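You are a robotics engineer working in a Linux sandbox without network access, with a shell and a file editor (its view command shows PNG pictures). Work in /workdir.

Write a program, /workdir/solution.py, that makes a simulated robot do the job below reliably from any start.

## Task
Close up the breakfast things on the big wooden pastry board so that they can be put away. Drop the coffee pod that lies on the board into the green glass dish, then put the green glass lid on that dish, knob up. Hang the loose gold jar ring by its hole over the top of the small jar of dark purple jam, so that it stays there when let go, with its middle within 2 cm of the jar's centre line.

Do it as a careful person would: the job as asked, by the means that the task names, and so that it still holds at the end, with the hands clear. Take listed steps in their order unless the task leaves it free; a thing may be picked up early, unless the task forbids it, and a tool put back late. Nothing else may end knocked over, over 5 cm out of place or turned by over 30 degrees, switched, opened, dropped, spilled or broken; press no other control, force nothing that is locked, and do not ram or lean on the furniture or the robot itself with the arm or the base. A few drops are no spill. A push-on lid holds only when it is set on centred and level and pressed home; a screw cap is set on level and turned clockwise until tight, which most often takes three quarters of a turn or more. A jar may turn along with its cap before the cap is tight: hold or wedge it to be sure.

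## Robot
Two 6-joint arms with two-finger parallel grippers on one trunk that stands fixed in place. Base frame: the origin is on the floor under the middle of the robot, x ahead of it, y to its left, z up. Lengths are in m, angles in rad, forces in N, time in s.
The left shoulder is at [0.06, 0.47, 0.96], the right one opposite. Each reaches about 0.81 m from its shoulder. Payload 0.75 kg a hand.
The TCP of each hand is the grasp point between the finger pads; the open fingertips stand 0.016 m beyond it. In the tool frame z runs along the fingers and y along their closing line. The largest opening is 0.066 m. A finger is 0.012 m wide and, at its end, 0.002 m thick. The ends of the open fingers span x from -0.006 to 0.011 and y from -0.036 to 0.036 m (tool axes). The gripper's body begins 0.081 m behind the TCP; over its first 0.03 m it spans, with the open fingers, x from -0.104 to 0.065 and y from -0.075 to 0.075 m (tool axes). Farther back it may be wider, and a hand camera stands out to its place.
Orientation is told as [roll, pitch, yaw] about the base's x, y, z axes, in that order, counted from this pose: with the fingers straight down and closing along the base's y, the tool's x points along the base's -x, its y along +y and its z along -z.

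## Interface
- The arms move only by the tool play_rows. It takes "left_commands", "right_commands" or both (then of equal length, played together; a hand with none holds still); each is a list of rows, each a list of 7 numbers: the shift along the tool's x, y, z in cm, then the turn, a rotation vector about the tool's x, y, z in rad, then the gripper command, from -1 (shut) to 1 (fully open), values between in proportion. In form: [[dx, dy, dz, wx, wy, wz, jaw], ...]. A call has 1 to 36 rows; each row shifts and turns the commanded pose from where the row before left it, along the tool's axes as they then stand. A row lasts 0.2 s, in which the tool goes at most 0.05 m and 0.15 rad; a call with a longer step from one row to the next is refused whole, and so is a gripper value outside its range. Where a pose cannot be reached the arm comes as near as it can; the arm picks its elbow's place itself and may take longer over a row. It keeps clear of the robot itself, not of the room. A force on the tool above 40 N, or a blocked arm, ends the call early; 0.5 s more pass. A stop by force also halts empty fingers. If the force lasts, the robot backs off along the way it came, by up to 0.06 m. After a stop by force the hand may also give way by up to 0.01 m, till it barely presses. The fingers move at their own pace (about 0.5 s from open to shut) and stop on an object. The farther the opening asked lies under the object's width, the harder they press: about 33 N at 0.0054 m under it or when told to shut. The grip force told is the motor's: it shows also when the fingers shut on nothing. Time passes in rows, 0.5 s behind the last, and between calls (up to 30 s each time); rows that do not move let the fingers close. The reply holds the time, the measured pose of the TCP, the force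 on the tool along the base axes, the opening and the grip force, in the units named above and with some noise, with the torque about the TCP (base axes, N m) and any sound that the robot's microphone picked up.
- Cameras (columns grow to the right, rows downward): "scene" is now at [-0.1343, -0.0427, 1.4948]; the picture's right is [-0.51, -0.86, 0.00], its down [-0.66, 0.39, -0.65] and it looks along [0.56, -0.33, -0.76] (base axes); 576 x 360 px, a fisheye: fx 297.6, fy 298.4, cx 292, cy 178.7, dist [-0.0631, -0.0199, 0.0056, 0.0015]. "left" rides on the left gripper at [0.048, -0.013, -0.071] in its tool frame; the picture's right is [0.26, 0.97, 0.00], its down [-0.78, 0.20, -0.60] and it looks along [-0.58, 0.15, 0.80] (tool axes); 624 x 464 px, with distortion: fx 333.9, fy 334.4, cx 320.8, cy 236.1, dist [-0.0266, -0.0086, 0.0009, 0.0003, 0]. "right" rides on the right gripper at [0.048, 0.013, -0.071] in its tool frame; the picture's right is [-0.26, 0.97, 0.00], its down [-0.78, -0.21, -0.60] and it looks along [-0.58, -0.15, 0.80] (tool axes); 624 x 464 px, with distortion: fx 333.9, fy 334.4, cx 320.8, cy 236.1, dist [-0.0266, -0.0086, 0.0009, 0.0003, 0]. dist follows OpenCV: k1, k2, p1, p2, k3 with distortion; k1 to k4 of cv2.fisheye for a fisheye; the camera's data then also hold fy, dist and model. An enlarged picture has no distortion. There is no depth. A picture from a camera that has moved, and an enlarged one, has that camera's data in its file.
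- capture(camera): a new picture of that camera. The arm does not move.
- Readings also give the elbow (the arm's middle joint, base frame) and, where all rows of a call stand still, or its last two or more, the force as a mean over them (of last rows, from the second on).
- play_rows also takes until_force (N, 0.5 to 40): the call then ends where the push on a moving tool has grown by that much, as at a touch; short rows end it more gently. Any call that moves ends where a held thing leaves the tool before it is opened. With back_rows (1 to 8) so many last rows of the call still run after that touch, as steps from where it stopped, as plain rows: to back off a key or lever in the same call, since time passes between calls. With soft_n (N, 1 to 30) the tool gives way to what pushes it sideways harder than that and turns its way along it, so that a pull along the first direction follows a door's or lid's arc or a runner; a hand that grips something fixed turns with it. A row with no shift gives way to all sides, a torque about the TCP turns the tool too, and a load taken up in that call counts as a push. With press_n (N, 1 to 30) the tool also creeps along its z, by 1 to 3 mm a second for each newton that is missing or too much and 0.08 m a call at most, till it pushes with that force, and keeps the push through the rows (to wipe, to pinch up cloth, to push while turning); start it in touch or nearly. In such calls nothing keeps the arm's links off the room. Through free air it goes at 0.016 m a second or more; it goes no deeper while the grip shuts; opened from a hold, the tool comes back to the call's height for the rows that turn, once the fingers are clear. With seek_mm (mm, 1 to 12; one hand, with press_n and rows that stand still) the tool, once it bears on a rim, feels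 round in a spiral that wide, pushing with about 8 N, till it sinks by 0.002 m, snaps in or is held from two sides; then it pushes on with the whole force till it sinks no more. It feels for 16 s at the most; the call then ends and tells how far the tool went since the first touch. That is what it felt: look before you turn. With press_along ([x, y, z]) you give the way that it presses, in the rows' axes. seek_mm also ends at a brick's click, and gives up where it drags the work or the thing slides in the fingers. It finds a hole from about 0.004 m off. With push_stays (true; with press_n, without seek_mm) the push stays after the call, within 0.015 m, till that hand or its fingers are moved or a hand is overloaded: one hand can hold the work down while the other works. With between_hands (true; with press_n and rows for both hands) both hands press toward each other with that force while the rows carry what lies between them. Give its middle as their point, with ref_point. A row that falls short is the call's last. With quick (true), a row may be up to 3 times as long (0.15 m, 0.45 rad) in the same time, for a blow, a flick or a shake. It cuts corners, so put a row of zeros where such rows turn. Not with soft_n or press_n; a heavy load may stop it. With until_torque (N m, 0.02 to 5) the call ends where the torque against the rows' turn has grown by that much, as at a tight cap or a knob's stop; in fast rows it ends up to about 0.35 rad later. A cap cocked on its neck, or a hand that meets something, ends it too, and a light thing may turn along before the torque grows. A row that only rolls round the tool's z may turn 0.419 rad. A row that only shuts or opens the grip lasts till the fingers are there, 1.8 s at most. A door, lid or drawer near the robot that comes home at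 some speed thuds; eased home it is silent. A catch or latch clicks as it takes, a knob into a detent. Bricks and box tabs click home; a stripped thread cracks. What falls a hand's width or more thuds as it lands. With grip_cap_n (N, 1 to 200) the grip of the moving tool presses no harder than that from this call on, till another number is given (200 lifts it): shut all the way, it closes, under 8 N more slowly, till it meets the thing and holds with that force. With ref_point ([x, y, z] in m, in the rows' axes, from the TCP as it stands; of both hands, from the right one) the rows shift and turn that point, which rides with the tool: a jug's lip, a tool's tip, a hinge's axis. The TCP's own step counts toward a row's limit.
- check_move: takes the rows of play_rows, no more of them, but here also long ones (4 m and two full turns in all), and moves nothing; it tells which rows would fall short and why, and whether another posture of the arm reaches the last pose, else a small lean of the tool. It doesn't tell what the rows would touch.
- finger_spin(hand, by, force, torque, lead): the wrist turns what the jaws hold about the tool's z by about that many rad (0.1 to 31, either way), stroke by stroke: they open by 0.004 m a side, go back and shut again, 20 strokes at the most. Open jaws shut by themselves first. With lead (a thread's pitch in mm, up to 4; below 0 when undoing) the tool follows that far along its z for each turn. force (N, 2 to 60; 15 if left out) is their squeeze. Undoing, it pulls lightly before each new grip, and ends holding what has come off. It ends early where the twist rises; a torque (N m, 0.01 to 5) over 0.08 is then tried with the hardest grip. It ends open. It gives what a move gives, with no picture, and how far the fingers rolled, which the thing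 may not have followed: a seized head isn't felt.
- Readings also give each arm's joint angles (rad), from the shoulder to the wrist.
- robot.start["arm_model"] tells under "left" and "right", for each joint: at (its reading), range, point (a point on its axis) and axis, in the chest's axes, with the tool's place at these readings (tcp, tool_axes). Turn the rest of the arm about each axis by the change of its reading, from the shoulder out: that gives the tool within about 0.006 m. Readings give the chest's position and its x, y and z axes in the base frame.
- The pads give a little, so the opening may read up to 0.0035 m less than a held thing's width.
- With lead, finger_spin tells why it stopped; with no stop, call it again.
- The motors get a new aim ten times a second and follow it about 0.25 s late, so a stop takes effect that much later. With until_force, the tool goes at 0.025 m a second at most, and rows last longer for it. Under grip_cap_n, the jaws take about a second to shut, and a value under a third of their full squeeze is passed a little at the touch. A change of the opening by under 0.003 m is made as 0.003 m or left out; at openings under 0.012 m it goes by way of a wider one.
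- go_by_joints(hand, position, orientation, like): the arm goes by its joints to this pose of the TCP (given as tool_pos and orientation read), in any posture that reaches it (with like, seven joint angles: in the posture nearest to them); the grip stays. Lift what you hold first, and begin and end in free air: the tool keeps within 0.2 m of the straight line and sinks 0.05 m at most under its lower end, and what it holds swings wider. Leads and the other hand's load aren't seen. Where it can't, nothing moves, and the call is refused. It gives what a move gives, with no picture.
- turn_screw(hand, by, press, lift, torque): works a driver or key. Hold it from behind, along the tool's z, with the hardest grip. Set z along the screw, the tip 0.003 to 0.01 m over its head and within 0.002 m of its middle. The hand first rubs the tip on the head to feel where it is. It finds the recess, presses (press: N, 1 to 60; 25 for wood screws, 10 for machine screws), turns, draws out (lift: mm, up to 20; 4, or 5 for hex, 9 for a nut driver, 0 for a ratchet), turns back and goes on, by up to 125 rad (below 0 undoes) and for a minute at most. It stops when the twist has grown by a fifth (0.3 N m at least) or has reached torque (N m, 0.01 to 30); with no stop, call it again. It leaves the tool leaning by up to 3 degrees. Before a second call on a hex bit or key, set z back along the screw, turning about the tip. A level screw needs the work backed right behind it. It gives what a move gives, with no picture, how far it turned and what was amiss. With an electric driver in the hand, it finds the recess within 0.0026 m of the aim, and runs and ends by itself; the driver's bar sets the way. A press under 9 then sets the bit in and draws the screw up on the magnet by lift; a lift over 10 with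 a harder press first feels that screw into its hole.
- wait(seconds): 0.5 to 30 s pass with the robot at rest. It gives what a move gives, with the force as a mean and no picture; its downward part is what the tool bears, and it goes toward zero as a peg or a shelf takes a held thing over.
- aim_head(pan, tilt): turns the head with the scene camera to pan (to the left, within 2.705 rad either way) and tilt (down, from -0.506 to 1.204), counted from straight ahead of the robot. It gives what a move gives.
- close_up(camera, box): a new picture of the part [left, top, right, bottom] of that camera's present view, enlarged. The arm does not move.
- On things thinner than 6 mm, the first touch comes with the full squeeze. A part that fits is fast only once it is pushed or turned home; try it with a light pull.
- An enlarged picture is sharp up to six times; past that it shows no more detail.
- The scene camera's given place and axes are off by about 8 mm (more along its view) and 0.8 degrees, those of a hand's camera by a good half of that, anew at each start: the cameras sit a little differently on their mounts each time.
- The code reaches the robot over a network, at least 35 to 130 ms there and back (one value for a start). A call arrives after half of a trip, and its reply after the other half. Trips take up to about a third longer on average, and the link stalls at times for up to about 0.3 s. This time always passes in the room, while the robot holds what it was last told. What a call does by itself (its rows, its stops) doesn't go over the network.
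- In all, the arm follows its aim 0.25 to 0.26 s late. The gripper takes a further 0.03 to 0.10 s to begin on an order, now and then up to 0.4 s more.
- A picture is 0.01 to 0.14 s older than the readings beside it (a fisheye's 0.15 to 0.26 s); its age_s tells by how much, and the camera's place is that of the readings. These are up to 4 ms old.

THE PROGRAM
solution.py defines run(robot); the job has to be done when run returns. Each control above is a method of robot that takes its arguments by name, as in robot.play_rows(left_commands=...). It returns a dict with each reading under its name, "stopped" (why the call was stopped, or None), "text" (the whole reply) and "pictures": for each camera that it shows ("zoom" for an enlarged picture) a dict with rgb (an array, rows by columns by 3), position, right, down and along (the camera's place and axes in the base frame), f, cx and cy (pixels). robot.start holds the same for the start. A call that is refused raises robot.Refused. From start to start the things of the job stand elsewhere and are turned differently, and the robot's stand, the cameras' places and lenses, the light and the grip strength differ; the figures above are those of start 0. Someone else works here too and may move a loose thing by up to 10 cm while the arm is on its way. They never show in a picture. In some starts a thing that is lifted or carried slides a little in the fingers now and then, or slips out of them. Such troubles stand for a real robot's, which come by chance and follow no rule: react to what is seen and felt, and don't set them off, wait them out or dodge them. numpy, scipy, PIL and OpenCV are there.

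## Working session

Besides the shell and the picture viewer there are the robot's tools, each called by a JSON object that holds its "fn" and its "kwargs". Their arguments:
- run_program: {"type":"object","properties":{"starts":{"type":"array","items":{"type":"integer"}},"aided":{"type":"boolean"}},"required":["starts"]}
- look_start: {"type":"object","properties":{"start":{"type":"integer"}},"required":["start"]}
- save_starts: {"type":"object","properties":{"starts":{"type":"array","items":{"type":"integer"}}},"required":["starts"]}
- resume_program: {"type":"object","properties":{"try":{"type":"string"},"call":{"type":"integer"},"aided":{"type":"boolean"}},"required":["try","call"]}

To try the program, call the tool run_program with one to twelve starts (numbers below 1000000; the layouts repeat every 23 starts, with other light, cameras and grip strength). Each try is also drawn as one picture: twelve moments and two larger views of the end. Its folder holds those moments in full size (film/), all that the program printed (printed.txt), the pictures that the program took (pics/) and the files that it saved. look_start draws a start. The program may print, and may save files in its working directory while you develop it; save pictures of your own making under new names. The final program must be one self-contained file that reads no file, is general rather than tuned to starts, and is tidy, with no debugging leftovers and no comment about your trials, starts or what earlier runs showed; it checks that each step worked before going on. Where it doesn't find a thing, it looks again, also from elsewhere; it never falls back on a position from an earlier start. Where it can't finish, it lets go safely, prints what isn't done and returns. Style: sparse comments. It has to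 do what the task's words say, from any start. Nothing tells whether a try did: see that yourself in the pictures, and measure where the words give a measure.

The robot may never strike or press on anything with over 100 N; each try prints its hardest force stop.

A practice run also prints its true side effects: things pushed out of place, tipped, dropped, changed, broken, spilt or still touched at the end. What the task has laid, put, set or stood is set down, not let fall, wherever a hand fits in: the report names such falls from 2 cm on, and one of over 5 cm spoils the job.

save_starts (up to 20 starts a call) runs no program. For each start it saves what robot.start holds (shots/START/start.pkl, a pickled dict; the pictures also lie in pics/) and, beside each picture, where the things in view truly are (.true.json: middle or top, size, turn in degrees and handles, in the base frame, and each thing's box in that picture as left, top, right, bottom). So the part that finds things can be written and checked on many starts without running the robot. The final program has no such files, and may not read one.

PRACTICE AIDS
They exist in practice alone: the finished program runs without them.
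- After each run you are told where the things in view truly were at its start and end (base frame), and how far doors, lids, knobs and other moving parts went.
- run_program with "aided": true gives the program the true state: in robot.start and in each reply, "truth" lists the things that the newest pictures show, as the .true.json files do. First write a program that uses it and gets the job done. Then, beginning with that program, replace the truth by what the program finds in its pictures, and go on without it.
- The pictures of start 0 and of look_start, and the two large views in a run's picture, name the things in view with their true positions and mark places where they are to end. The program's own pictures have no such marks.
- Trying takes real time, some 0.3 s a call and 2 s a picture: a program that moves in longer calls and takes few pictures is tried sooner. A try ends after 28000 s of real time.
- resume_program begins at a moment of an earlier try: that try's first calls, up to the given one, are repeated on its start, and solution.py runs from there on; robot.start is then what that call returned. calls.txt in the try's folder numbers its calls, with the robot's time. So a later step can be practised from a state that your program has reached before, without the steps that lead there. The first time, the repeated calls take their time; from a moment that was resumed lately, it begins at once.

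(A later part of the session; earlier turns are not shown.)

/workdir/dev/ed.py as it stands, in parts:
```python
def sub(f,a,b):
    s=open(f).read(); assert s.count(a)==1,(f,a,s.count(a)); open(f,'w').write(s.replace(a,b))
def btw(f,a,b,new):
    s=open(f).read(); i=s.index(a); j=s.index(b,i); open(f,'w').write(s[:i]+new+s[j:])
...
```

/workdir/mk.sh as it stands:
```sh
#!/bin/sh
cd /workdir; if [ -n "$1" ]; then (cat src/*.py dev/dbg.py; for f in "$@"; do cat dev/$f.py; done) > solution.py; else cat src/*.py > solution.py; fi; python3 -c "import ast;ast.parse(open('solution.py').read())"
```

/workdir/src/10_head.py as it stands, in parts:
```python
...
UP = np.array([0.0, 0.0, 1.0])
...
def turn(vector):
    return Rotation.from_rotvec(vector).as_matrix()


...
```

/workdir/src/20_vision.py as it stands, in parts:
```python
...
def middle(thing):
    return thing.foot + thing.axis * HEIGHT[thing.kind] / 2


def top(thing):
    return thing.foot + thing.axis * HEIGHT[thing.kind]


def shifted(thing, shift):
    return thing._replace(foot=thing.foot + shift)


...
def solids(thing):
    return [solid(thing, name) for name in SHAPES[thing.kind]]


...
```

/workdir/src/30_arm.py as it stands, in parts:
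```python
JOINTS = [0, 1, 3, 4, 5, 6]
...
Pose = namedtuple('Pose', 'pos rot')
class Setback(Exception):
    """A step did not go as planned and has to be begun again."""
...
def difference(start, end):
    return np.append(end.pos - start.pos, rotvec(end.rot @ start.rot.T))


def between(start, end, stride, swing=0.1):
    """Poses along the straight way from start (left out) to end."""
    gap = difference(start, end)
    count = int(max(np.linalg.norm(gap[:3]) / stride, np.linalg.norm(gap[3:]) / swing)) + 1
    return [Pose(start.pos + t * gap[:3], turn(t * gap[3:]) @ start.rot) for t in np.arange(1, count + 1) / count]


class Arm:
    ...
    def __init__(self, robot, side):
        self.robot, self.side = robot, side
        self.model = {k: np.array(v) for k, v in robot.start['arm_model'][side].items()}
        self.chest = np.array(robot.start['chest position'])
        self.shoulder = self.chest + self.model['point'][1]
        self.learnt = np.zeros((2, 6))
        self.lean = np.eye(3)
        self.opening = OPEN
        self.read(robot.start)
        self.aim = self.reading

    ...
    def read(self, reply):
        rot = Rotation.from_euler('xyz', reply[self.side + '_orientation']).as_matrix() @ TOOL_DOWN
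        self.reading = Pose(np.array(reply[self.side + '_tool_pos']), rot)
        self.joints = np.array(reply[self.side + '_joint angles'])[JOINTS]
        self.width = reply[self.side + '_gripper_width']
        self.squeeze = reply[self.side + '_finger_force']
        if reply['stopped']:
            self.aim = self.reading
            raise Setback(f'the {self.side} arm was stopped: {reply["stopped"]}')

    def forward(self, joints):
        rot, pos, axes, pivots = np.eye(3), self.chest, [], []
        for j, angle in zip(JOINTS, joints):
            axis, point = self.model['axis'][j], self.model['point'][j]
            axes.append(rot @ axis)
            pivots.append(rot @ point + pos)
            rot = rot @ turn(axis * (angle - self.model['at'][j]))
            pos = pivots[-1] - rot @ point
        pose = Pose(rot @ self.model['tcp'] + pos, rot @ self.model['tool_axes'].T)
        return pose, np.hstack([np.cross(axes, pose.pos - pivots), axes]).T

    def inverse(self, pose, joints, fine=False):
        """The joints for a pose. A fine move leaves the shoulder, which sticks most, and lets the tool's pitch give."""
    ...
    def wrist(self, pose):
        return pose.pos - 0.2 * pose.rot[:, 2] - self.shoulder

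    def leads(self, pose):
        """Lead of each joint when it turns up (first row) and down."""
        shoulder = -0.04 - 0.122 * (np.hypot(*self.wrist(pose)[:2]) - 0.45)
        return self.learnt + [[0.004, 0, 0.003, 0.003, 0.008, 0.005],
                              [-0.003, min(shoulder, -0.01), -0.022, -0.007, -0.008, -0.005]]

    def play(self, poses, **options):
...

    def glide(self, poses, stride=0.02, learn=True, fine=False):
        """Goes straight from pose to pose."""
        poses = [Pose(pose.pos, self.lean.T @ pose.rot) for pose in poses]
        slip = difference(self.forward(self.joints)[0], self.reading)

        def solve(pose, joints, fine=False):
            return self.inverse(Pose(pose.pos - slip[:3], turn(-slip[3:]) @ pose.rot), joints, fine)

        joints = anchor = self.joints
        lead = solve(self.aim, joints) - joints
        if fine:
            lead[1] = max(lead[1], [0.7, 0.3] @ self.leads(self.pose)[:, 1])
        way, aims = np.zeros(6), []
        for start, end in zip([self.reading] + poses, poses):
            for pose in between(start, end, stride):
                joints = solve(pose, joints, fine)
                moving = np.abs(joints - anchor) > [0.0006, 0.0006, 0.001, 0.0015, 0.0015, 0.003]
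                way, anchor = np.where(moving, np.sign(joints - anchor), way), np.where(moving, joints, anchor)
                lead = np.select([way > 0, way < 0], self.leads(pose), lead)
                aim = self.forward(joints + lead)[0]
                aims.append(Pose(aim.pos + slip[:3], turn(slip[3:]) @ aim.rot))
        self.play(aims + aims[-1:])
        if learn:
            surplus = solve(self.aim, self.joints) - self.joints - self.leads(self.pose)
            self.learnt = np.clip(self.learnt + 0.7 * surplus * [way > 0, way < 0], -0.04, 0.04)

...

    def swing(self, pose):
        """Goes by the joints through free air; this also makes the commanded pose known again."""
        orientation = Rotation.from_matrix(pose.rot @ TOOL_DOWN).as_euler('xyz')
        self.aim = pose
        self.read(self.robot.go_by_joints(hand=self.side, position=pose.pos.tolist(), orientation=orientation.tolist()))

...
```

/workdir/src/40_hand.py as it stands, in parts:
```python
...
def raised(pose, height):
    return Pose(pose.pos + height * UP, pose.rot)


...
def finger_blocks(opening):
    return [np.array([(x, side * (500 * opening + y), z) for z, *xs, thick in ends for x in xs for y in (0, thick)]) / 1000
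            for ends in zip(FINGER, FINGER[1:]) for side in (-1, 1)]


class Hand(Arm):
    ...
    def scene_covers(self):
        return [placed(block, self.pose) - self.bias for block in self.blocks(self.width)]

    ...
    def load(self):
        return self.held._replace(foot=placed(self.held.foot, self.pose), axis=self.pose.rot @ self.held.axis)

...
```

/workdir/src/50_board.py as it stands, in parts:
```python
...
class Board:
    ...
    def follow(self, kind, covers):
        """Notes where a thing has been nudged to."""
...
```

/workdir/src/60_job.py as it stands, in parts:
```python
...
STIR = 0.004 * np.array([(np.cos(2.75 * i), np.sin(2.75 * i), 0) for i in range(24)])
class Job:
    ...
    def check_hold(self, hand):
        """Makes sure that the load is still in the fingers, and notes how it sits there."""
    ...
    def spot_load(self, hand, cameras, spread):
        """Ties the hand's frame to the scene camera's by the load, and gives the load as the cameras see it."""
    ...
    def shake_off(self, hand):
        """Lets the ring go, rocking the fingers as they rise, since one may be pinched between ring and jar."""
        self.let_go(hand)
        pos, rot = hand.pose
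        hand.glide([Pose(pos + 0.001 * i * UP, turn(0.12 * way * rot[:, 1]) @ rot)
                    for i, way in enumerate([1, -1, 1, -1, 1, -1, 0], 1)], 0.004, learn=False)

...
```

```bash
cd /workdir; cat src/60_job*; cat dev/t_full.py; cat dev/dbg.py; cat dev/ed.py
```

```text
ATTEMPTS = 6
STIR = 0.004 * np.array([(np.cos(2.75 * i), np.sin(2.75 * i), 0) for i in range(24)])


class Job:
    def __init__(self, robot):
        self.robot = robot
        self.board = Board(robot)
        self.hands = [Hand(robot, 'left'), Hand(robot, 'right')]
        self.placed = set()
        self.origin = None

    def prepare(self):
        for hand in self.hands:
            hand.swing(hand.home)
            hand.grip(OPEN)
            hand.look()
        for pan, tilt in HEAD_AIMS:
            self.board.aim(pan, tilt)
            self.board.survey()
            if len(self.board.things) == len(SHAPES):
                break

    def need(self, *kinds):
        """Finds some things, and sees whether the others that are loose on the board have been moved."""
        for kind in self.board.things.keys() - self.placed - set(kinds):
            self.board.find(kind)
        for kind in kinds:
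            if not (self.board.find(kind) or any(self.look_out(hand, kind) for hand in self.hands)):
                raise Setback(f'the {kind} was not found')
        return [self.board.things[kind] for kind in kinds]

    def look_out(self, hand, kind):
        """Looks for a thing from the side of the board, with a hand's camera."""
        side = np.sign(hand.shoulder[1])
        hand.glide([Pose(np.array([0.45, 0.35 * side, 1.15]), facing(0.3, -side))], 0.03)
        view = hand.look()
        hand.glide([hand.home], 0.03)
        view.eye = view.eye - hand.bias
        for guess in self.board.search(view, kind)[:3]:
            if convincing(view, guess):
                self.board.things[kind] = guess
                return True
        return False

    def travel(self, hand, goal):
        """Goes up, across and down, as low as is clear of the things."""
        cloud = np.vstack([hand.cloud(hand.width)] + (solids(hand.held) if hand.held else []))
        start, goal = hand.pose, within_reach(hand, goal)
        for height in np.arange(min(start.pos[2], goal.pos[2]), 1.25, 0.01):
            ends = [within_reach(hand, raised(p, max(0, height - p.pos[2]))) for p in (start, goal)]
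            if all(min(self.board.gaps(placed(cloud, p) - hand.bias).values()) > 0.015
                   for p in between(*ends, 0.015)):
                break
        hand.doubt = hand.doubt + np.eye(3) * min(0.03 * np.linalg.norm(goal.pos - start.pos), 0.008) ** 2
        hand.glide(ends, 0.025)
        hand.settle(goal, 0.003)

    def retreat(self, hand):
        """Puts back what a hand still holds and takes it home."""
        if hand.holds():
            self.travel(hand, raised(self.origin, 0.015))
            self.set_down(hand, self.origin, 0.003)
        if hand.held:
            self.let_go(hand)
        hand.glide([backed(raised(hand.pose, 0.025), 0.025)], 0.006)
        hand.glide([within_reach(hand, raised(hand.pose, hand.home.pos[2] - hand.pose.pos[2])), hand.home], 0.03)
        hand.swing(hand.home)
        hand.grip(OPEN)

    def sight(self, hand, guess, spread):
        """Finds a thing with the hand's camera and ties the hand's frame to it."""
        view = hand.look()
        thing = view.track(guess, spread, (0.015, 0.015, 0.015, 0.04 if spread > 0.02 else 0.01), hand.finger_covers())
        if thing.score < 0.75 * SURE[guess.kind]:
            raise Setback(f'the {guess.kind} is not where it was')
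        if guess.axis[2] > 0.99:
            thing = hand.straighten(thing)
        hand.tie(middle(thing) - middle(self.board.things[thing.kind]), middle(thing) - view.eye, 0.002)
        return thing

    def pick(self, thing, goal, stiffness):
        """Takes up a thing so that it can be brought to a goal, and gives the hand."""
        grip = GRIPS[thing.kind]
        hand, rot, side = choose_grasp(self.board, self.hands, thing, goal, stiffness)
        self.travel(hand, moved(backed(grasp_pose(thing, rot, side), 0.075), hand.bias))
        self.board.expect(thing.kind, hand.scene_covers())
        thing = self.sight(hand, shifted(thing, hand.bias), 0.03)
        hand.grip(grip.opening)
        for distance in (0.04, 0.015):
            hand.settle(backed(grasp_pose(thing, rot, side), distance), 0.002)
            thing = self.sight(hand, thing, 0.009)
        hand.settle(grasp_pose(thing, rot, side))
        hand.grip(0.0, grip_cap_n=grip.force)
        if thing.kind == 'ring' and hand.width > 0.0035:
            # The thin wall sits askew between the pads; a little farther back it turns flat against them.
            hand.grip(grip.opening)
            thing = shifted(thing, -0.01 * ahead(rot))
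            hand.settle(grasp_pose(thing, rot, side))
            hand.grip(0.0)
        hand.held, self.origin = in_tool(thing, hand.pose), hand.pose
        if not hand.holds():
            raise Setback(f'the fingers missed the {thing.kind}')
        taken = self.board.things.pop(thing.kind)
        nearest = min(self.board.things.values(), key=lambda t: apart(t, taken) - RADIUS[t.kind])
        away = unit((taken.foot - nearest.foot) * [1, 1, 0])
        hand.glide([moved(hand.pose, 0.02 * UP + 0.005 * away)], 0.005)
        self.check_hold(hand)
        return hand

    def check_hold(self, hand):
        """Makes sure that the load is still in the fingers, and notes how it sits there."""
        load = hand.load()
        if not hand.holds():
            raise Setback(f'the {load.kind} slipped out of the fingers')
        covers = hand.finger_covers() + self.board.lookalikes(load, hand.bias)
        seen = hand.look().track(load, 0.009, (0.005, 0.005, 0.005, 0.1), covers)
        if seen.score > 0.75 * SURE[load.kind]:
            hand.held = in_tool(seen, hand.pose)

    def watch(self, hand, thing):
        """Turns a free hand's camera on a thing from the side, and ties the hand's frame to the thing's top."""
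        self.travel(hand, choose_post(self.board, hand, thing))
        hand.look()
        view = hand.zoom(top(thing), 0.16)
        covers = self.board.hiding(thing, view.eye)
        shifts = lattice(0.05, 0.05, 0.002) @ across(unit(top(thing) - view.eye))
        hand.bias = hand.bias + view.best_shifts([thing], shifts, 0.003, covers, 1)[0].foot - thing.foot
        for _ in range(2):
            seen = hand.zoom(top(thing), 0.1).track(thing, 0.006, (0.015, 0.015, 0.015, 0.04), covers)
            if seen.score < 0.85 * SURE[thing.kind]:
                raise Setback(f'the {thing.kind} cannot be seen from the side')
            hand.bias = top(hand.straighten(shifted(seen, hand.bias))) - top(thing)

    def spot_load(self, hand, cameras, spread):
        """Ties the hand's frame to the scene camera's by the load, and gives the load as the cameras see it."""
        hand.doubt, axis = hand.doubt + np.eye(3) * (spread / 2) ** 2, 0.1 * hand.load().axis
        for camera in cameras:
            guess = shifted(hand.load(), -hand.bias)
            view = camera.zoom(middle(guess), 0.1)
            distance = np.linalg.norm(middle(guess) - view.eye)
            covers = [c for c in hand.scene_covers() if np.linalg.norm(c - view.eye, axis=1).min() < distance]
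            if guess.kind == 'ring':
                covers += self.board.hiding(guess, view.eye, 'jar') + self.board.lookalikes(guess)
            seen = view.track(guess, spread, (spread, spread, spread, 0.07), covers)
            if seen.score > 0.85 * SURE[guess.kind]:
                hand.tie(middle(hand.load()) - middle(seen), middle(seen) - view.eye, 0.0025 / seen.score ** 2)
                axis = axis + seen.axis
        return centred(hand.held.kind, middle(hand.load()) - hand.bias, unit(axis))

    def bring(self, hand, target, spots, stiffness, hover, without=()):
        """Carries the load to just above the best of some spots on a target, and gives the pose that puts it there."""
        for _ in range(3):
            held = hand.held
            spot, rot = choose_delivery(self.board, hand, held, spots, stiffness, hover, without)
            self.travel(hand, bringing(held, spot + hand.bias + hover * UP, rot))
            self.check_hold(hand)
            if held.axis @ hand.held.axis > np.cos(0.07):
                break
        self.spot_load(hand, [self.board], 0.015)
        self.board.expect(target, hand.scene_covers() + solids(shifted(hand.load(), -hand.bias)))
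        return bringing(hand.held, spot + hand.bias, rot)

    def set_down(self, hand, pose, press):
        hand.settle(raised(pose, 0.007))
        hand.glide([raised(pose, -press)], 0.003, learn=False)

    def let_go(self, hand):
        kind, hand.held = hand.held.kind, None
        hand.grip(GRIPS[kind].release, grip_cap_n=200)

    def pod_into_dish(self):
        dish, pod = self.need('dish', 'pod')
        lowest = dish.foot + (0.012 + HEIGHT['pod'] / 2) * UP
        stiffness = 20 * (pod.axis[2] > 0.9)
        hand = self.pick(pod, lowest + 0.035 * UP, stiffness)
        back = unit((hand.shoulder - dish.foot) * [1, 1, 0])
        spots = [(250 * drop + 30 * near, lowest + drop * UP + near * back)
                 for drop in np.arange(10) * 0.004 for near in (0, 0.012, 0.024)]
        hand.settle(self.bring(hand, 'dish', spots, stiffness, 0.04), 0.003)
        self.let_go(hand)

    def lid_onto_dish(self):
        dish, lid = self.need('dish', 'lid')
        spot = dish.foot + (HEIGHT['dish'] + HEIGHT['lid'] / 2) * UP
        hand = self.pick(lid, spot + 0.015 * UP, 300)
        self.set_down(hand, self.bring(hand, 'dish', [(0, spot)], 300, 0.02), 0.007)
        self.let_go(hand)

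    def ring_onto_jar(self):
        """The ring's hole barely takes the jar's top, so the free hand watches from the side as well."""
        jar, ring = self.need('jar', 'ring')
        spot = top(jar) + HEIGHT['ring'] / 2 * UP
        hand = self.pick(ring, spot + 0.04 * UP, 150)
        free = next(other for other in self.hands if other is not hand)
        cameras = [self.board, free] if self.tried(lambda: self.watch(free, jar)) else [self.board]
        rot = self.bring(hand, 'jar', [(0, spot)], 300, 0.035, ['jar']).rot
        if (rot @ hand.held.axis)[2] < np.cos(0.25):
            raise Setback('the ring sits askew in the fingers')
        self.spot_load(hand, cameras, 0.012)
        for _ in range(4):
            rot = turn(np.cross(rot @ hand.held.axis, UP)) @ rot
            if self.seat(hand, top(jar), rot, cameras):
                return self.shake_off(hand)
            hand.glide([raised(hand.pose, 0.03)], 0.003, learn=False)
            self.check_hold(hand)
            jar = self.board.follow('jar', hand.scene_covers() + solids(shifted(hand.load(), -hand.bias)))
        raise Setback('the ring does not go over the jar')

    def seat(self, hand, spot, rot, cameras):
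        """Lowers the ring while stirring it to and fro, and tells whether it has sunk over the jar's top all round."""
        def at(shift):
            return Pose(spot + hand.bias + shift - rot @ hand.held.foot, rot)

        room = np.min((finger_blocks(hand.width)[0] - hand.held.foot) @ hand.held.axis)
        heights = np.linspace(0.0015, -np.clip(room - 0.001, 0.004, 0.006), len(STIR))
        hand.settle(at(0.009 * UP), 0.002)
        self.spot_load(hand, cameras, 0.005)
        hand.settle(at(0.005 * UP), 0.0015)
        hand.settle(at(0.002 * UP), 0.001, fine=True)
        strokes = [at(aside + height * UP) for aside, height in zip(STIR, heights)]
        hand.glide(strokes + [at(heights[-1] * UP)], 0.0015, learn=False, fine=True)
        hand.relax()
        ring = self.spot_load(hand, cameras, 0.005)
        return (ring.foot - spot)[2] + 0.031 * np.linalg.norm(ring.axis[:2]) < -0.0015

    def shake_off(self, hand):
        """Lets the ring go, rocking the fingers as they rise, since one may be pinched between ring and jar."""
        self.let_go(hand)
        pos, rot = hand.pose
        hand.glide([Pose(pos + 0.001 * i * UP, turn(0.12 * way * rot[:, 1]) @ rot)
                    for i, way in enumerate([1, -1, 1, -1, 1, -1, 0], 1)], 0.004, learn=False)

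    def pod_is_in(self):
        return self.board.pod_share(*self.need('dish')) > 0.06

    def lid_is_on(self):
        dish = self.board.things['dish']
        lid = self.board.lid_over(dish)
        if lid:
            self.board.things['lid'] = lid
        return bool(lid) and apart(lid, dish) < 0.008 and lid.axis[2] > np.cos(0.12)

    def ring_is_on(self):
        jar = self.board.follow('jar', [])
        ring = self.board.ring_over(jar)
        return bool(ring) and apart(ring, jar) < 0.02

    def tried(self, action):
        """Does an action and gives its result; after a setback it says so and gives False."""
        try:
            return action() is not False
        except (Setback, self.robot.Refused) as setback:
            print(f'Setback: {setback}')
            return False

    def see_through(self, kind, step, check):
        for _ in range(ATTEMPTS):
            self.tried(step)
            for hand in self.hands:
                for _ in range(3):
                    if np.linalg.norm(hand.pose.pos - hand.home.pos) > 0.04:
                        self.tried(lambda: self.retreat(hand))
            if self.tried(lambda: bool(check())):
                self.placed |= {kind, 'dish'} if kind == 'lid' else {kind}
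                return True
        return False


def run(robot):
    job = Job(robot)
    steps = [('pod', job.pod_into_dish, job.pod_is_in),
             ('lid', job.lid_onto_dish, job.lid_is_on),
             ('ring', job.ring_onto_jar, job.ring_is_on)]
    job.tried(job.prepare)
    while steps and job.see_through(*steps[0]):
        steps.pop(0)
    print('Not done: ' + ', '.join(step.__name__.replace('_', ' ') for _, step, _ in steps) if steps else 'Done.')
import sys
_run=run
def wrap(cls,name,after):
    f=getattr(cls,name)
    def g(self,*a,**k):
        r=f(self,*a,**k); after(self,r,*a); return r
    setattr(cls,name,g)
def instrument(out):
    S={}
    def say(*a):
        for f in (out,sys.stdout): print(*a,file=f)
    lg=Job.let_go; pk=Job.pick; tri=Job.tried; ex=Board.expect
    def let_go(self,hand):
        k=hand.held.kind; to={'pod':'dish','lid':'dish','ring':'jar'}[k]
        if TR:
            self.board.zoom(middle(hand.load())-hand.bias,0.1); S[k]=f"{k} {ang(hand.pose.rot).round()} {((tr(k)-tr(to))*1000).round()} {TR[NAMES[k]]['tilt']}"
        print('LETGO',NCALL[0],k,S.get(k),hand.width); lg(self,hand)
    def pick(self,thing,*a):
        print('PICK',thing.kind,NCALL[0]); hand=pk(self,thing,*a); print('  w',hand.side,ang(hand.pose.rot),hand.width,'held',middle(hand.held)*1000,'bias',hand.bias*1000,'lean',rotvec(hand.lean)*57.3); return hand
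    def tried(self,action):
        def a():
            try: return action()
            except (Setback,self.robot.Refused) as e: print('SB',NCALL[0],str(e)[:110],file=out); raise
        return tri(self,a)
    Job.let_go=let_go; Job.pick=pick; Job.tried=tried
    def res(k,to,extra):
        if k!='ring': return
        s=f"{S.pop(k,k)} -> {((tr(k)-tr(to))*1000).round()} {TR[NAMES[k]]['tilt']}" if TR else k
        print(s,'|',extra)
    wrap(Board,'pod_share',lambda s,r,d: res('pod','dish',f'{r:.2f}'))
    def rel(r,d): return r and f"{((middle(r)-middle(d))*1000).round()} {np.arccos(r.axis[2])*57.3:.0f} {r.score:.2f}"
    wrap(Board,'lid_over',lambda s,r,d: res('lid','dish',rel(r,d)))
    wrap(Board,'ring_over',lambda s,r,d: say('END',TR and f"{((tr('ring')-tr('jar'))*1000).round()} {TR['jar ring']['tilt']}",'|',' / '.join(rel(f,d) for f in s.fits)))
    def sl(s,r,h,c,sp):
        if h.held.kind=='ring' and TR and sp<0.006:
            e=(r.foot-top(s.board.things['jar']))*1000; t=(tr('ring')-tr('jar'))*1000-[2,1,54]
            print('%d,%d,%d|%d e %.0f,%.0f,%.1f|%.0f'%(*t.round(),TR['jar ring']['tilt'],*e,np.arccos(r.axis[2])*57.3),end='  ',file=out)
    wrap(Job,'spot_load',sl); wrap(Job,'seat',lambda s,r,h,*a: print(r,'w%.1f'%(h.width*1000),file=out))
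    def sv(s,r):
        global VERB; VERB=True
        for t in s.things.values(): print(desc(t))
    wrap(Board,'survey',sv)
    def expect(self,kind,covers):
        th=self.things[kind]; rf=View.refine; n=len(outline(th,self.wide.eye,covers).points)
        def refine(v,*a,**k):
            r=rf(v,*a,**k); print('   expect',n,desc(r),(middle(r)-middle(th))*1000); return r
        View.refine=refine
        try: ex(self,kind,covers)
        finally: View.refine=rf
    Board.expect=expect
    wrap(Arm,'glide',lambda s,r,p,*a: s.held and s.held.kind=='ring' and print('     glide',NCALL[0],difference(p[-1],s.pose)*[1000,1000,1000,57,57,57]))
    zm=Board.zoom
    def zoom(self,spot,radius):
        v=zm(self,spot,radius); ZOOMS.append(dict(call=NCALL[0],rgb=v.rgb,pic={k:x for k,x in v.__dict__.items() if k not in('layers','rgb')},things={k:tuple(t) for k,t in self.things.items()},level=self.level,truth=dict(TR))); return v
    Board.zoom=zoom
ZOOMS=[]
def run(robot):
    global VERB
    out=sys.stdout; sys.stdout=open('log.txt','w'); VERB=False
    instrument(out)
    try: _run(Spy(robot))
    finally:
        dump(); import pickle; pickle.dump(ZOOMS,open('zooms.pkl','wb')); sys.stdout.close(); sys.stdout=out; print(open('log.txt').read().splitlines()[-1])
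np.set_printoptions(precision=1,suppress=True,linewidth=200)
NAMES={'pod':'coffee pod','ring':'jar ring','jar':'preserve jar','dish':'candy dish','lid':'candy dish lid'}
TR={}; REC=[]; NCALL=[0]
class Spy:
    def __init__(s,r): s._r=r; s.start=r.start; s.Refused=r.Refused
    def __getattr__(s,n):
        f=getattr(s._r,n)
        def g(**kw):
            NCALL[0]+=1; r=f(**kw)
            for t in r.get('truth') or []: TR[t['name']]=t
            for sd in('left','right'):
                if sd+'_commands' in kw and np.linalg.norm(r[sd+'_force'])>18: print('      F',NCALL[0],sd,r[sd+'_force'],r[sd+'_tool_pos'],r[sd+'_orientation'],r[sd+'_joint angles'])
            if r.get('stopped'): print('  !!',NCALL[0],n,r['stopped'][:90])
            return r
        return g
def tr(k):
    t=TR.get(NAMES.get(k)); return None if t is None else np.array(t['centre'])
def desc(t): return f"{t.kind} mid={middle(t)*1000} ax={t.axis[:2]*57.3} sc={t.score:.2f}"+('' if tr(t.kind) is None else f" err={(middle(t)-tr(t.kind))*1000} ttilt={TR[NAMES[t.kind]]['tilt']}")
def ang(R): return np.array([np.arccos(-R[2,2]),np.arctan2(R[1,2],R[0,2])])*57.3
_track=View.track
def track(self,guess,spread,give,covers=()):
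    t=_track(self,guess,spread,give,covers)
    REC.append(dict(rgb=self.rgb,pic={k:v for k,v in self.__dict__.items() if k not in('layers','rgb')},guess=tuple(guess),found=tuple(t),covers=list(covers),spread=spread,give=give,truth=TR.get(NAMES.get(t.kind))))
    if VERB: print('   ',len(REC)-1,'hand ' if self.dist is not None else 'scene',desc(t),'d',(middle(t)-middle(guess))*1000)
    return t
View.track=track; VERB=True
def dump():
    import pickle; pickle.dump(REC,open('rec.pkl','wb'))
def sub(f,a,b):
    s=open(f).read(); assert s.count(a)==1,(f,a,s.count(a)); open(f,'w').write(s.replace(a,b))
def btw(f,a,b,new):
    s=open(f).read(); i=s.index(a); j=s.index(b,i); open(f,'w').write(s[:i]+new+s[j:])
V,A,H,B,P,J=['/workdir/src/%s.py'%n for n in('20_vision','30_arm','40_hand','50_board','55_plan','60_job')]
```

```bash
cd /workdir; ls; ls runs | tail -20; grep -l '!!' runs/0[45]*/log.txt | tail -20; for f in $(grep -l '!!' runs/05*/log.txt); do echo $f; grep -B6 -A2 '!!' $f | cut -c1-220 | head -40; done
```

```text
dev
mk.sh
pics
runs
shots
solution.py
src
start0
tab.py
052_start19
052_start3
052_start4
053_start1
053_start12
053_start19
053_start3
053_start4
053_start6
054_start3
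055_start3
056_start3
057_start0
057_start10
057_start12
057_start15
057_start2
057_start3
057_start8
057_start9
runs/040_start19/log.txt
runs/049_start19/log.txt
runs/049_start6/log.txt
runs/050_start12/log.txt
runs/050_start6/log.txt
runs/051_start19/log.txt
runs/052_start1/log.txt
runs/052_start4/log.txt
runs/053_start12/log.txt
runs/057_start12/log.txt
runs/050_start12/log.txt
    16 hand  lid mid=[ 576.2 -155.6 1005.1] ax=[ 1.2 -4.2] sc=0.48 err=[ 5.2 -9.6  9.1] ttilt=0 d [-2.2  0.3  0.3]
  w right [66.5 52.1] 0.0248 held [24.   1.2  8.5] bias [-8.3  0.2  1.1] lean [-1.9 -2.6  0. ]
    17 hand  lid mid=[ 579.8    3.1 1075.3] ax=[-4.5 -0.9] sc=0.51 err=[ 2.8 -7.9  4.3] ttilt=4 d [ 0.2  0.6 -0.8]
    18 hand  lid mid=[ 567.6   -8.  1078.5] ax=[-1.2 -4.3] sc=0.55 err=[ -2.4 -12.    6.5] ttilt=3 d [-4.1 -4.8 -0.5]
    19 scene lid mid=[ 581.4   -7.3 1073.2] ax=[ 0.2 -5. ] sc=0.45 err=[ 11.4 -11.3   1.2] ttilt=3 d [ 5.5  0.8 -4.2]
   expect 47 dish mid=[586.9   1.  974.9] ax=[-0.6  0.2] sc=0.73 err=[11.9 -5.   7.9] ttilt=0 [-0.7  0.3  0. ]
  !! 97 play_rows time: 84.4
left_tool_pos: [0.3022, 0.4695, 1.1583]
left_orientation: [0.003, 0.005, 0.002]
--
left_torque: [-0.04, -0.31, -0.02]
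left_gripper_width: 0.066
left_finger_force: 0.0
left_joint angles: [0.003, -0.332, 0.0, 1.58, -0.003, 1.899, 0.003]
left_elbow: [0.019, 0.4699,
Setback: the right arm was stopped: stopped in row 4 (right hand): the force on the tool passed its limit at 40 N (the readings are from after the stop); the commanded pose is now the measured one
  !! 98 play_rows time: 85.5
left_tool_pos: [0.3022, 0.4695, 1.1583]
left_orientation: [0.003, 0.005, 0.002]
--
left_torque: [0.01, -0.33, -0.01]
left_gripper_width: 0.066
left_finger_force: 0.0
left_joint angles: [0.003, -0.332, 0.0, 1.58, -0.003, 1.899, 0.003]
left_elbow: [0.019, 0.4699, 
Setback: the right arm was stopped: stopped in row 3 (right hand): the force on the tool passed its limit at 40 N (the readings are from after the stop); the commanded pose is now the measured one
  !! 99 play_rows time: 86.8
left_tool_pos: [0.3022, 0.4695, 1.1583]
left_orientation: [0.003, 0.005, 0.002]
runs/050_start6/log.txt
   expect 102 lid mid=[ 414.8 -126.9  982.3] ax=[ 0.1 -0.2] sc=0.59 err=[ 5.8  8.1 -0.7] ttilt=0 [ 0.4 -0.1 -0. ]
    12 hand  lid mid=[ 409.  -130.   986.9] ax=[-0.1 -1. ] sc=0.65 err=[0.  5.  3.9] ttilt=0 d [-5.4 -3.2  4.5]
    13 hand  lid mid=[ 407.7 -131.8  986.7] ax=[ 0.1 -0. ] sc=0.74 err=[-1.3  3.2  3.7] ttilt=0 d [-1.2 -0.5  0.5]
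    14 hand  lid mid=[ 407.1 -131.9  987. ] ax=[0.  0.1] sc=0.69 err=[-1.9  3.1  4. ] ttilt=0 d [-0.7 -0.   0.3]
    15 hand  lid mid=[ 407.  -138.2  998.5] ax=[0.8 0.1] sc=0.67 err=[-1.   2.8  3.5] ttilt=1 d [ 0.7  0.6 -0.3]
  w right [41.5 44.3] 0.0244 held [16.  -0.5 18.2] bias [-6.6 -4.8  4.3] lean [-1.  -0.1 -0. ]
  !! 78 play_rows time: 67.1
left_tool_pos: [0.299, 0.47, 1.1572]
left_orientation: [0.0, 0.009, 0.005]
runs/051_start19/log.txt
     glide 189 [ 0.6 -1.3  1.2 -0.5 -0.   0.2]
    52 hand  ring mid=[ 654.8   52.  1046.5] ax=[ -8.1 -14.5] sc=0.93 err=[ 3.8  5.  -3.5] ttilt=17 d [-0.4 -0.1 -1.4]
    53 scene ring mid=[ 660.5   35.4 1047.5] ax=[-10.2 -15.4] sc=0.61 err=[  9.5 -11.6  -2.5] ttilt=18 d [ 0.3 -1.1  0.7]
   REL Board seen [ -3.9 -10.9  23.9] est [ -4.  -10.7  23.6] true [ -4. -12.  24.] jar [655.  59.] ax [-10.2 -15.4] [ -8.1 -14.5] 18 0.61
    54 scene ring mid=[ 660.3   38.6 1046.2] ax=[ -7.5 -15.7] sc=0.85 err=[ 9.3 -8.4 -3.8] ttilt=18 d [-0.1  2.9 -1.1]
   REL Hand seen [-4.1 -7.8 22.6] est [ -4.3 -10.3  23.2] true [ -4. -12.  24.] jar [655.  59.] ax [ -7.5 -15.7] [ -8.1 -14.5] 18 0.85
  !! 193 play_rows time: 179.3
left_tool_pos: [0.66, 0.0771, 1.0675]
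left_orientation: [0.529, -0.915, -0.936]
runs/052_start1/log.txt
    48 scene ring mid=[ 511.1   38.7 1050.4] ax=[ 0.3 -0.3] sc=0.76 err=[-6.9  7.7 10.4] ttilt=0 d [ 0.2  1.3 -0.4]
   REL Hand seen [ 0.  -0.3 13.4] est [-0.  -1.4 13.7] true [ 2. -1. 14.] jar [516.  32.] ax [ 0.3 -0.3] [0.  0.5] 0 0.76
     glide 178 [ 0.  -0.8  1.1 -0.2 -0.1 -0.1]
     glide 179 [ 0.8 -1.1 -1.2 -0.1 -0.2 -0.1]
     glide 180 [-0.6 -0.2 -1.8  0.3  0.2 -0.1]
     glide 181 [ 0.3  0.7  0.6  0.1  0.3 -0. ]
  !! 182 play_rows time: 191.9
left_tool_pos: [0.5396, 0.0674, 1.038]
left_orientation: [-0.103, -0.69, -0.705]
runs/052_start4/log.txt
     glide 180 [-0.4  0.6  2.   0.2 -0.2  0. ]
     glide 181 [-0.1 -0.8  0.6 -0.3 -0.1 -0. ]
     glide 182 [ 0.8 -0.9  0.4 -0.3 -0.1 -0. ]
     glide 183 [ 0.2 -0.8 -1.  -0.   0.3  0.1]
     glide 184 [-0.6 -0.9  1.1  0.4  0.2 -0.3]
     glide 185 [ 0.2  0.6  0.6  0.4  0.3 -0.1]
  !! 186 play_rows time: 196.6
left_tool_pos: [0.5749, 0.0507, 1.0399]
left_orientation: [-0.012, -0.801, -0.866]
runs/053_start12/log.txt
    15 hand  lid mid=[ 575.5 -161.   991.3] ax=[ 0.1 -0.1] sc=0.47 err=[  0.5 -17.    8.3] ttilt=0 d [-9.6 -6.3 -0.2]
    16 hand  lid mid=[ 572.1 -163.7 1001.6] ax=[-3.2 -6.5] sc=0.53 err=[  1.1 -14.7   7.6] ttilt=1 d [-1.4  2.4 -0.7]
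  w right [65.9 51.6] 0.0267 held [24.5  2.4 11.8] bias [-8.2 -5.8  0.2] lean [-2.1 -3.  -0. ]
    17 hand  lid mid=[ 569.8  -10.8 1074.3] ax=[-2.4 -1.7] sc=0.56 err=[ -5.2 -12.8   4.3] ttilt=6 d [-1.1 -1.  -0.6]
    18 scene lid mid=[ 582.3   -9.4 1074.6] ax=[-0.7 -2.8] sc=0.44 err=[  7.3 -11.4   4.6] ttilt=6 d [ 4.3 -4.5  0.5]
   expect 48 dish mid=[586.9   0.9 974.8] ax=[-0.5  0.2] sc=0.72 err=[11.9 -5.1  7.8] ttilt=0 [-0.7  0.2  0. ]
  !! 96 play_rows time: 80.0
left_tool_pos: [0.2994, 0.4693, 1.1574]
left_orientation: [0.005, 0.007, 0.0]
--
left_torque: [0.01, -0.36, -0.01]
left_gripper_width: 0.0657
left_finger_force: 0.0
left_joint angles: [0.007, -0.34, 0.0, 1.592, -0.005, 1.899, 0.005]
left_elbow: [0.016, 0.4701, 
Setback: the right arm was stopped: stopped in row 2 (right hand): the force on the tool passed its limit at 40 N (the readings are from after the stop); the commanded pose is now the measured one
  !! 97 play_rows time: 81.2
left_tool_pos: [0.2994, 0.4693, 1.1574]
left_orientation: [0.005, 0.007, 0.0]
runs/057_start12/log.txt
    13 hand  lid mid=[ 587.1 -144.2  990.7] ax=[ 0.2 -0.1] sc=0.37 err=[12.1 -0.2  7.7] ttilt=0 d [-0.7  1.3 -2. ]
      F 66 right [-16.0, -8.9, -1.0] [0.5788, -0.1551, 1.0207] [0.091, -1.149, 0.822] [0.394, 0.374, 0.0, 1.59, 1.41, 0.483, -1.583]
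    14 hand  lid mid=[ 573.2 -142.5  992.2] ax=[-0.1  0.1] sc=0.40 err=[-1.8  1.5  9.2] ttilt=0 d [-14.1   1.8   1.6]
    15 hand  lid mid=[ 572.1 -145.3 1002.9] ax=[ 1.8 -4.6] sc=0.48 err=[ 9.1 -3.3  9.9] ttilt=1 d [0.1 1.1 0.5]
  w right [66.4 51.7] 0.0238 held [21.1  2.4 10.3] bias [-10.1   7.2   0.5] lean [-0.9 -2.3  0. ]
      F 74 right [-25.9, -23.7, -13.7] [0.5795, 0.0063, 1.0949] [-0.038, -1.084, 0.878] [0.712, 0.656, 0.0, 0.824, 0.195, 0.59, -0.243]
  !! 76 play_rows stopped in row 2 (right hand): the force on the tool passed its limit at 40 N (the reading
Setback: the right arm was stopped: stopped in row 2 (right hand): the force on the tool passed its limit at 40 N (the readings are from after the stop); the commanded pose is now the measured one
      F 77 right [-24.5, -19.5, -13.6] [0.5774, -0.0088, 1.1009] [-0.064, -1.105, 0.916] [0.688, 0.59, 0.0, 0.932, 0.276, 0.536, -0.342]
  !! 77 play_rows stopped in row 4 (right hand): the force on the tool passed its limit at 40 N (the reading
Setback: the right arm was stopped: stopped in row 4 (right hand): the force on the tool passed its limit at 40 N (the readings are from after the stop); the commanded pose is now the measured one
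      F 78 right [21.6, 11.2, -1.0] [0.5715, -0.1452, 1.1027] [0.065, -1.185, 0.834] [0.424, 0.281, 0.0, 1.47, 1.091, 0.503, -1.203]
```

```bash
cd /workdir; grep -v '^ *F ' runs/057_start12/log.txt | sed -n '/PICK ring/,$p' | cut -c1-170 | head -90; cat runs/057_start12/printed.txt | cut -c1-300
```

```text
PICK ring 138
   expect 91 ring mid=[565.  124.3 950.3] ax=[-0.5  0.2] sc=0.74 err=[ 8.  -6.7  8.3] ttilt=0 [-0.  0.  0.]
    24 hand  ring mid=[552.3 124.5 937.5] ax=[-3.2  2.9] sc=0.73 err=[-4.7 -6.5 -4.5] ttilt=0 d [-11.4  -0.3   4.3]
    25 hand  ring mid=[555.6 120.  934.8] ax=[ 0.1 -0.1] sc=0.68 err=[ -1.4 -11.   -7.2] ttilt=0 d [ 6.4 -7.2  1. ]
    26 hand  ring mid=[556.7 121.7 937.4] ax=[ 0.2 -0.3] sc=0.76 err=[-0.3 -9.3 -4.6] ttilt=0 d [1.1 1.7 2.5]
     glide 155 [-0.2 -0.3  1.1  0.1 -0.2 -0. ]
    27 hand  ring mid=[559.6 124.3 958.4] ax=[ 3.4 -5.2] sc=0.92 err=[-4.4 -5.7 -5.6] ttilt=0 d [ 3.8 -2.  -0.1]
  w left [ 58.  -48.3] 0.0017 held [ 13.2 -30.8  12.5] bias [-10.1  -1.3 -13.8] lean [0.  3.7 0.1]
    28 scene jar mid=[661.8 118.1 987.1] ax=[-0.9  1.4] sc=0.80 err=[11.8 -2.9  7.1] ttilt=0 d [ 0.8  2.4 -1.2]
    29 scene jar mid=[660.8 115.9 988.3] ax=[-0.2  0.2] sc=0.80 err=[10.8 -5.1  8.3] ttilt=0 d [-0.3  0.2  0. ]
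     glide 163 [-1.6 -2.2 -4.  -0.   0.6 -0.6]
     glide 164 [-1.2  0.7  4.4  0.  -0.4 -0. ]
     glide 165 [-0.3  1.6  2.8 -0.2 -0.2  0.2]
     glide 166 [-0.2  0.  -0.3 -0.1  0.1  0.1]
    30 hand  ring mid=[ 651.6  113.6 1063.1] ax=[-0.2  0.8] sc=0.89 err=[-1.4 -7.4 -4.9] ttilt=7 d [ 1.2 -1.1 -0.1]
    31 scene ring mid=[ 662.6  116.6 1075.3] ax=[-5.4  6.5] sc=0.77 err=[ 9.6 -4.4  7.3] ttilt=7 d [ 0.9  1.6 -1.5]
   expect 104 jar mid=[661.  115.7 988.2] ax=[-0.5  0.4] sc=0.70 err=[11.  -5.3  8.2] ttilt=0 [-0.1 -0.  -0. ]
    32 scene ring mid=[ 662.8  116.6 1075.2] ax=[-5.3  6.5] sc=0.77 err=[ 9.8 -4.4  7.2] ttilt=7 d [ 0.5  0.1 -0.3]
    33 scene ring mid=[ 664.2  127.8 1073.8] ax=[-3.   3.3] sc=0.76 err=[11.2  6.8  5.8] ttilt=7 d [ 1.5 11.1 -1.5]
     glide 172 [ 0.2  0.1 -3.2 -0.5  0.6  0.2]
     glide 173 [ 0.3  0.4  1.1 -0.1  0.   0.1]
    34 scene ring mid=[ 661.   115.  1053.4] ax=[-4.5  5.7] sc=0.74 err=[ 9.  -5.   7.4] ttilt=6 d [-0.1 -1.4  1. ]
    35 scene ring mid=[ 661.5  116.7 1052.9] ax=[-3.4  3.4] sc=0.65 err=[ 9.5 -3.3  6.9] ttilt=6 d [ 0.2  1.6 -0.2]
     glide 176 [1.5 0.7 0.2 0.1 0.1 0.1]
     glide 177 [ 1.2 -0.2  1.1 -0.3  0.  -0. ]
     glide 178 [ 1.2 -0.7 -0.9 -0.  -0.1  0.2]
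     glide 179 [-1.2 -0.7 -3.   0.1  0.3 -0.2]
     glide 180 [ 2.8 -0.9 12.  -0.4 -1.2  0.1]
     glide 181 [ 1.1  1.5 -0.5 -0.3 -0.2  0.5]
     glide 182 [ 1.   1.6 -0.6 -0.4  0.1  0.7]
     glide 183 [-0.1  0.7 -0.4  0.2 -0.   0.1]
     glide 188 [ 0.   0.9  5.5 -0.4 -1.   1.1]
    36 scene ring mid=[ 661.4  116.4 1042.5] ax=[-4.2  5.2] sc=0.75 err=[ 9.4 -5.6  8.5] ttilt=6 d [ 0.1 -0.3  0.9]
    37 scene ring mid=[ 661.7  117.9 1041.7] ax=[-3.1  2.9] sc=0.58 err=[ 9.7 -4.1  7.7] ttilt=6 d [ 0.1  1.4 -0.6]
     glide 192 [-1.9 -2.1 -4.5  0.   0.2 -0.4]
    38 hand  ring mid=[ 648.1  112.3 1054.9] ax=[-0.2  0.1] sc=0.91 err=[-1.9 -7.7 -5.1] ttilt=5 d [-0.6  0.5  0.7]
     glide 195 [-2.8 -2.3 -5.6  0.8  0.4 -0.4]
     glide 196 [-2.  -0.9  1.9  0.3 -0.5 -0.3]
     glide 197 [-0.7  0.9  3.2 -0.2 -0.6 -0.1]
     glide 198 [-2.7 -2.6 -0.  -0.4  0.  -0.3]
     glide 199 [ 0.2  0.6 -0.5 -0.2  0.7  0.3]
    39 scene ring mid=[ 666.   112.8 1051. ] ax=[-4.   5.5] sc=0.75 err=[ 8.  -5.2  9. ] ttilt=5 d [-0.9 -0.3 -0. ]
    40 scene ring mid=[ 665.9  113.8 1049.4] ax=[-2.7  2.7] sc=0.61 err=[ 7.9 -4.2  7.4] ttilt=5 d [-0.5  0.9 -1.4]
     glide 202 [-0.1  1.8 -3.6 -0.7  0.7  0.4]
     glide 203 [ 0.2 -1.6 -1.3 -0.2  0.1  0.1]
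     glide 204 [ 0.6  0.8 -2.7  0.1  0.7 -0.1]
     glide 205 [-0.5  0.7 -2.5  0.8  0.1 -0.3]
     glide 206 [-0.7  0.2 -2.   0.3  0.4 -0.1]
     glide 207 [ 0.4  0.3  0.6 -0.  -0.2  0.3]
     glide 212 [ 1.6 -0.9  6.6 -0.3 -1.4  0.8]
    41 scene ring mid=[ 670.3  110.7 1047.4] ax=[-4.8  5.3] sc=0.73 err=[ 8.3 -5.3  9.4] ttilt=7 d [ 0.7 -0.4  1.1]
    42 scene ring mid=[ 669.2  111.3 1045.7] ax=[-5.2  2.5] sc=0.58 err=[ 7.2 -4.7  6.7] ttilt=7 d [-1.   0.5 -1.6]
     glide 216 [ 1.5 -0.7  2.   0.  -0.4 -0. ]
    43 hand  ring mid=[ 662.   107.8 1065.9] ax=[-2.8  0.6] sc=0.92 err=[-1.  -8.2 -4.1] ttilt=7 d [ 0.4 -0.1  0.1]
     glide 219 [ 1.  -0.3 -3.3  0.3 -0.2  0. ]
     glide 220 [-0.5  1.1 -4.1 -0.1  1.1 -0.1]
     glide 221 [-0.5 -0.3 -3.4  0.1  0.5 -0.1]
     glide 222 [ 0.9 -2.   6.7 -0.2 -0.8 -0.2]
     glide 223 [ 0.5 -1.5  3.  -0.4 -0.5  0. ]
    44 scene ring mid=[ 671.8  108.8 1054.9] ax=[-4.6  5.2] sc=0.78 err=[ 7.8 -5.2  8.9] ttilt=5 d [-0.2  0.5  0.6]
    45 scene ring mid=[ 671.5  109.9 1053.3] ax=[-2.8  2.5] sc=0.63 err=[ 7.5 -4.1  7.3] ttilt=5 d [-0.6  1.2 -1.4]
     glide 226 [ 0.6  0.4 -0.7  0.1 -0.2  0.4]
     glide 227 [ 1.5  0.8  0.4  0.1 -0.3  0.7]
     glide 228 [ 1.2 -0.1 -0.  -0.4 -0.3  0.4]
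     glide 229 [ 0.4  0.6 -0.2  0.3  0.1 -0. ]
     glide 234 [ 2.7  1.  -0.7 -0.5  0.   0.6]
    46 scene ring mid=[ 675.9  110.9 1038.3] ax=[1.  6.4] sc=0.66 err=[ 9.9 -5.1  8.3] ttilt=8 d [ 1.8 -0.1  1.6]
    47 scene ring mid=[ 675.6  111.1 1035.3] ax=[1.8 1.5] sc=0.56 err=[ 9.6 -4.9  5.3] ttilt=8 d [ 0.4  0.3 -3. ]
LETGO 238 ring ring [ 64. -44.] [ 2.  1. 50.] 8 0.0017
END [ 3.  4. 47.] 17 | [ 1.  4. 48.] 21 0.77 / [ 2.  3. 27.] 0 0.10
Done.
SB 76 the right arm was stopped: stopped in row 2 (right hand): the force on the tool passed its limit at 40 N (the 
SB 77 the right arm was stopped: stopped in row 4 (right hand): the force on the tool passed its limit at 40 N (the 
0,-2,12|6 e 1,-1,11.0|6  -5,3,0|6 e 1,-0,-0.1|5  False w1.7
1,-1,8|5 e -0,-0,7.7|5  -1,0,5|7 e 3,-3,4.1|6  False w1.7
1,-2,12|5 e 1,-2,11.7|5  0,0,-4|8 e 4,0,-6.0|4  True w1.7
END [ 3.  4. 47.] 17 | [ 1.  4. 48.] 21 0.77 / [ 2.  3. 27.] 0 0.10
Done.
```

```bash
cd /workdir; rm -rf /tmp/src_bak3; cp -r src /tmp/src_bak3; cat > /tmp/e1.py <<'EOF'
exec(open('/workdir/dev/ed.py').read())
sub(A,"""        self.joints = np.array(reply[self.side + '_joint angles'])[JOINTS]
""","""        self.joints = np.array(reply[self.side + '_joint angles'])[JOINTS]
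        self.model_error = self.model_error + difference(self.forward(self.joints)[0], self.reading)
""")
sub(A,"""        self.squeeze = reply[self.side + '_finger_force']
""","")
sub(A,"""        self.lean = np.eye(3)
        self.opening""","""        self.model_error = np.zeros(6)
        self.lean = np.eye(3)
        self.opening""")
sub(A,"""        pose = Pose(rot @ self.model['tcp'] + pos, rot @ self.model['tool_axes'].T)
""","""        shift, spin = self.model_error.reshape(2, 3)
        pose = Pose(rot @ self.model['tcp'] + pos + shift, turn(spin) @ rot @ self.model['tool_axes'].T)
""")
btw(A,"    def glide(self","    def swing(self",'''    def present_lead(self):
        return self.inverse(self.aim, self.joints) - self.joints

    def trace(self, poses, stride, learn, fine):
        joints = anchor = self.joints
        lead, way, aims = self.present_lead(), np.zeros(6), []
        if fine:
            lead[1] = max(lead[1], [0.7, 0.3] @ self.leads(self.pose)[:, 1])
        for start, end in zip([self.pose] + poses, poses):
            for pose in between(start, end, stride):
                joints = self.inverse(Pose(pose.pos, self.lean.T @ pose.rot), joints, fine)
                moving = np.abs(joints - anchor) > [0.0006, 0.0006, 0.001, 0.0015, 0.0015, 0.003]
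                way, anchor = np.where(moving, np.sign(joints - anchor), way), np.where(moving, joints, anchor)
                lead = np.select([way > 0, way < 0], self.leads(pose), lead)
                aims.append(self.forward(joints + lead)[0])
        self.play(aims + aims[-1:])
        if learn:
            surplus = self.present_lead() - self.leads(self.pose)
            self.learnt = np.clip(self.learnt + 0.7 * surplus * [way > 0, way < 0], -0.04, 0.04)

    def glide(self, poses, stride=0.02, learn=True, fine=False):
        """Goes straight from pose to pose. Friction alone can stop an outstretched arm, so that is tried again."""
        for tries_left in (2, 1, 0):
            try:
                return self.trace(poses, stride, learn, fine)
            except Setback as stop:
                if not (tries_left and 'force' in str(stop) and np.linalg.norm(self.wrist(self.pose)) > 0.53):
                    raise
                poses = poses[np.argmin([np.linalg.norm(pose.pos - self.pose.pos) for pose in poses]):]

    def settle(self, pose, tolerance=0.0012):
        for _ in range(5):
            self.glide([pose], 0.01)
            gap = difference(self.pose, pose)
            if np.linalg.norm(gap[:3]) < tolerance and np.linalg.norm(gap[3:]) < 0.03:
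                break

    def relax(self):
        """Takes the push off every joint, so that the hand stays put when it lets go."""
        least, most = [[0.3, 0.7], [0.7, 0.3]] @ self.leads(self.pose)
        self.play([self.forward(self.joints + np.clip(self.present_lead(), least, most))[0]])

''')
btw(J,"        self.spot_load(hand, cameras, 0.012)\n        for _ in range(4)","    def shake_off",'''        for _ in range(4):
            if self.seat(hand, top(jar), cameras):
                return self.shake_off(hand)
            hand.glide([raised(hand.pose, 0.03)], 0.003, learn=False)
            self.check_hold(hand)
            jar = self.board.follow('jar', hand.scene_covers() + solids(shifted(hand.load(), -hand.bias)))
        raise Setback('the ring does not go over the jar')

    def seat(self, hand, spot, cameras):
        """Lowers the ring while stirring it to and fro, and tells whether it has sunk over the jar's top all round."""
        def at(shift):
            return Pose(spot + hand.bias + shift - rot @ hand.held.foot, rot)

        for hover, spread in ((0.012, 0.012), (0.005, 0.005)):
            rot = hand.level(self.spot_load(hand, cameras, spread))
            hand.settle(at(hover * UP), 0.003)
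        room = np.min((finger_blocks(hand.width)[0] - hand.held.foot) @ hand.held.axis)
        heights = np.linspace(0.002, -np.clip(room - 0.001, 0.004, 0.006), len(STIR))
        for strokes in np.split(STIR + heights[:, None] * UP, 4):
            hand.glide([at(stroke) for stroke in strokes], 0.0015, learn=False, fine=True)
        hand.relax()
        ring = self.spot_load(hand, cameras, 0.005)
        return (ring.foot - spot)[2] + 0.031 * np.linalg.norm(ring.axis[:2]) < -0.0025

''')
sub(J,"for i in range(24)])","for i in range(27)] + [(0, 0, 0)])")
s=open(H).read().rstrip('\n')+'''

    def level(self, seen):
        """Corrects the lean by the load as other cameras see it, and gives the tool axes that hold the load level."""
        self.lean = turn(np.cross(self.load().axis, seen.axis)) @ self.lean
        self.bias = middle(self.load()) - middle(seen)
        return turn(np.cross(seen.axis, UP)) @ self.pose.rot


'''
open(H,'w').write(s)
EOF
python3 /tmp/e1.py; grep -n "squeeze\|settle(" src/*.py; ./mk.sh t_full
```

```text
src/30_arm.py:131:    def settle(self, pose, tolerance=0.0012):
src/60_job.py:57:        hand.settle(goal, 0.003)
src/60_job.py:91:            hand.settle(backed(grasp_pose(thing, rot, side), distance), 0.002)
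src/60_job.py:93:        hand.settle(grasp_pose(thing, rot, side))
src/60_job.py:99:            hand.settle(grasp_pose(thing, rot, side))
src/60_job.py:165:        hand.settle(raised(pose, 0.007))
src/60_job.py:180:        hand.settle(self.bring(hand, 'dish', spots, stiffness, 0.04), 0.003)
src/60_job.py:215:            hand.settle(at(hover * UP), 0.003)
```

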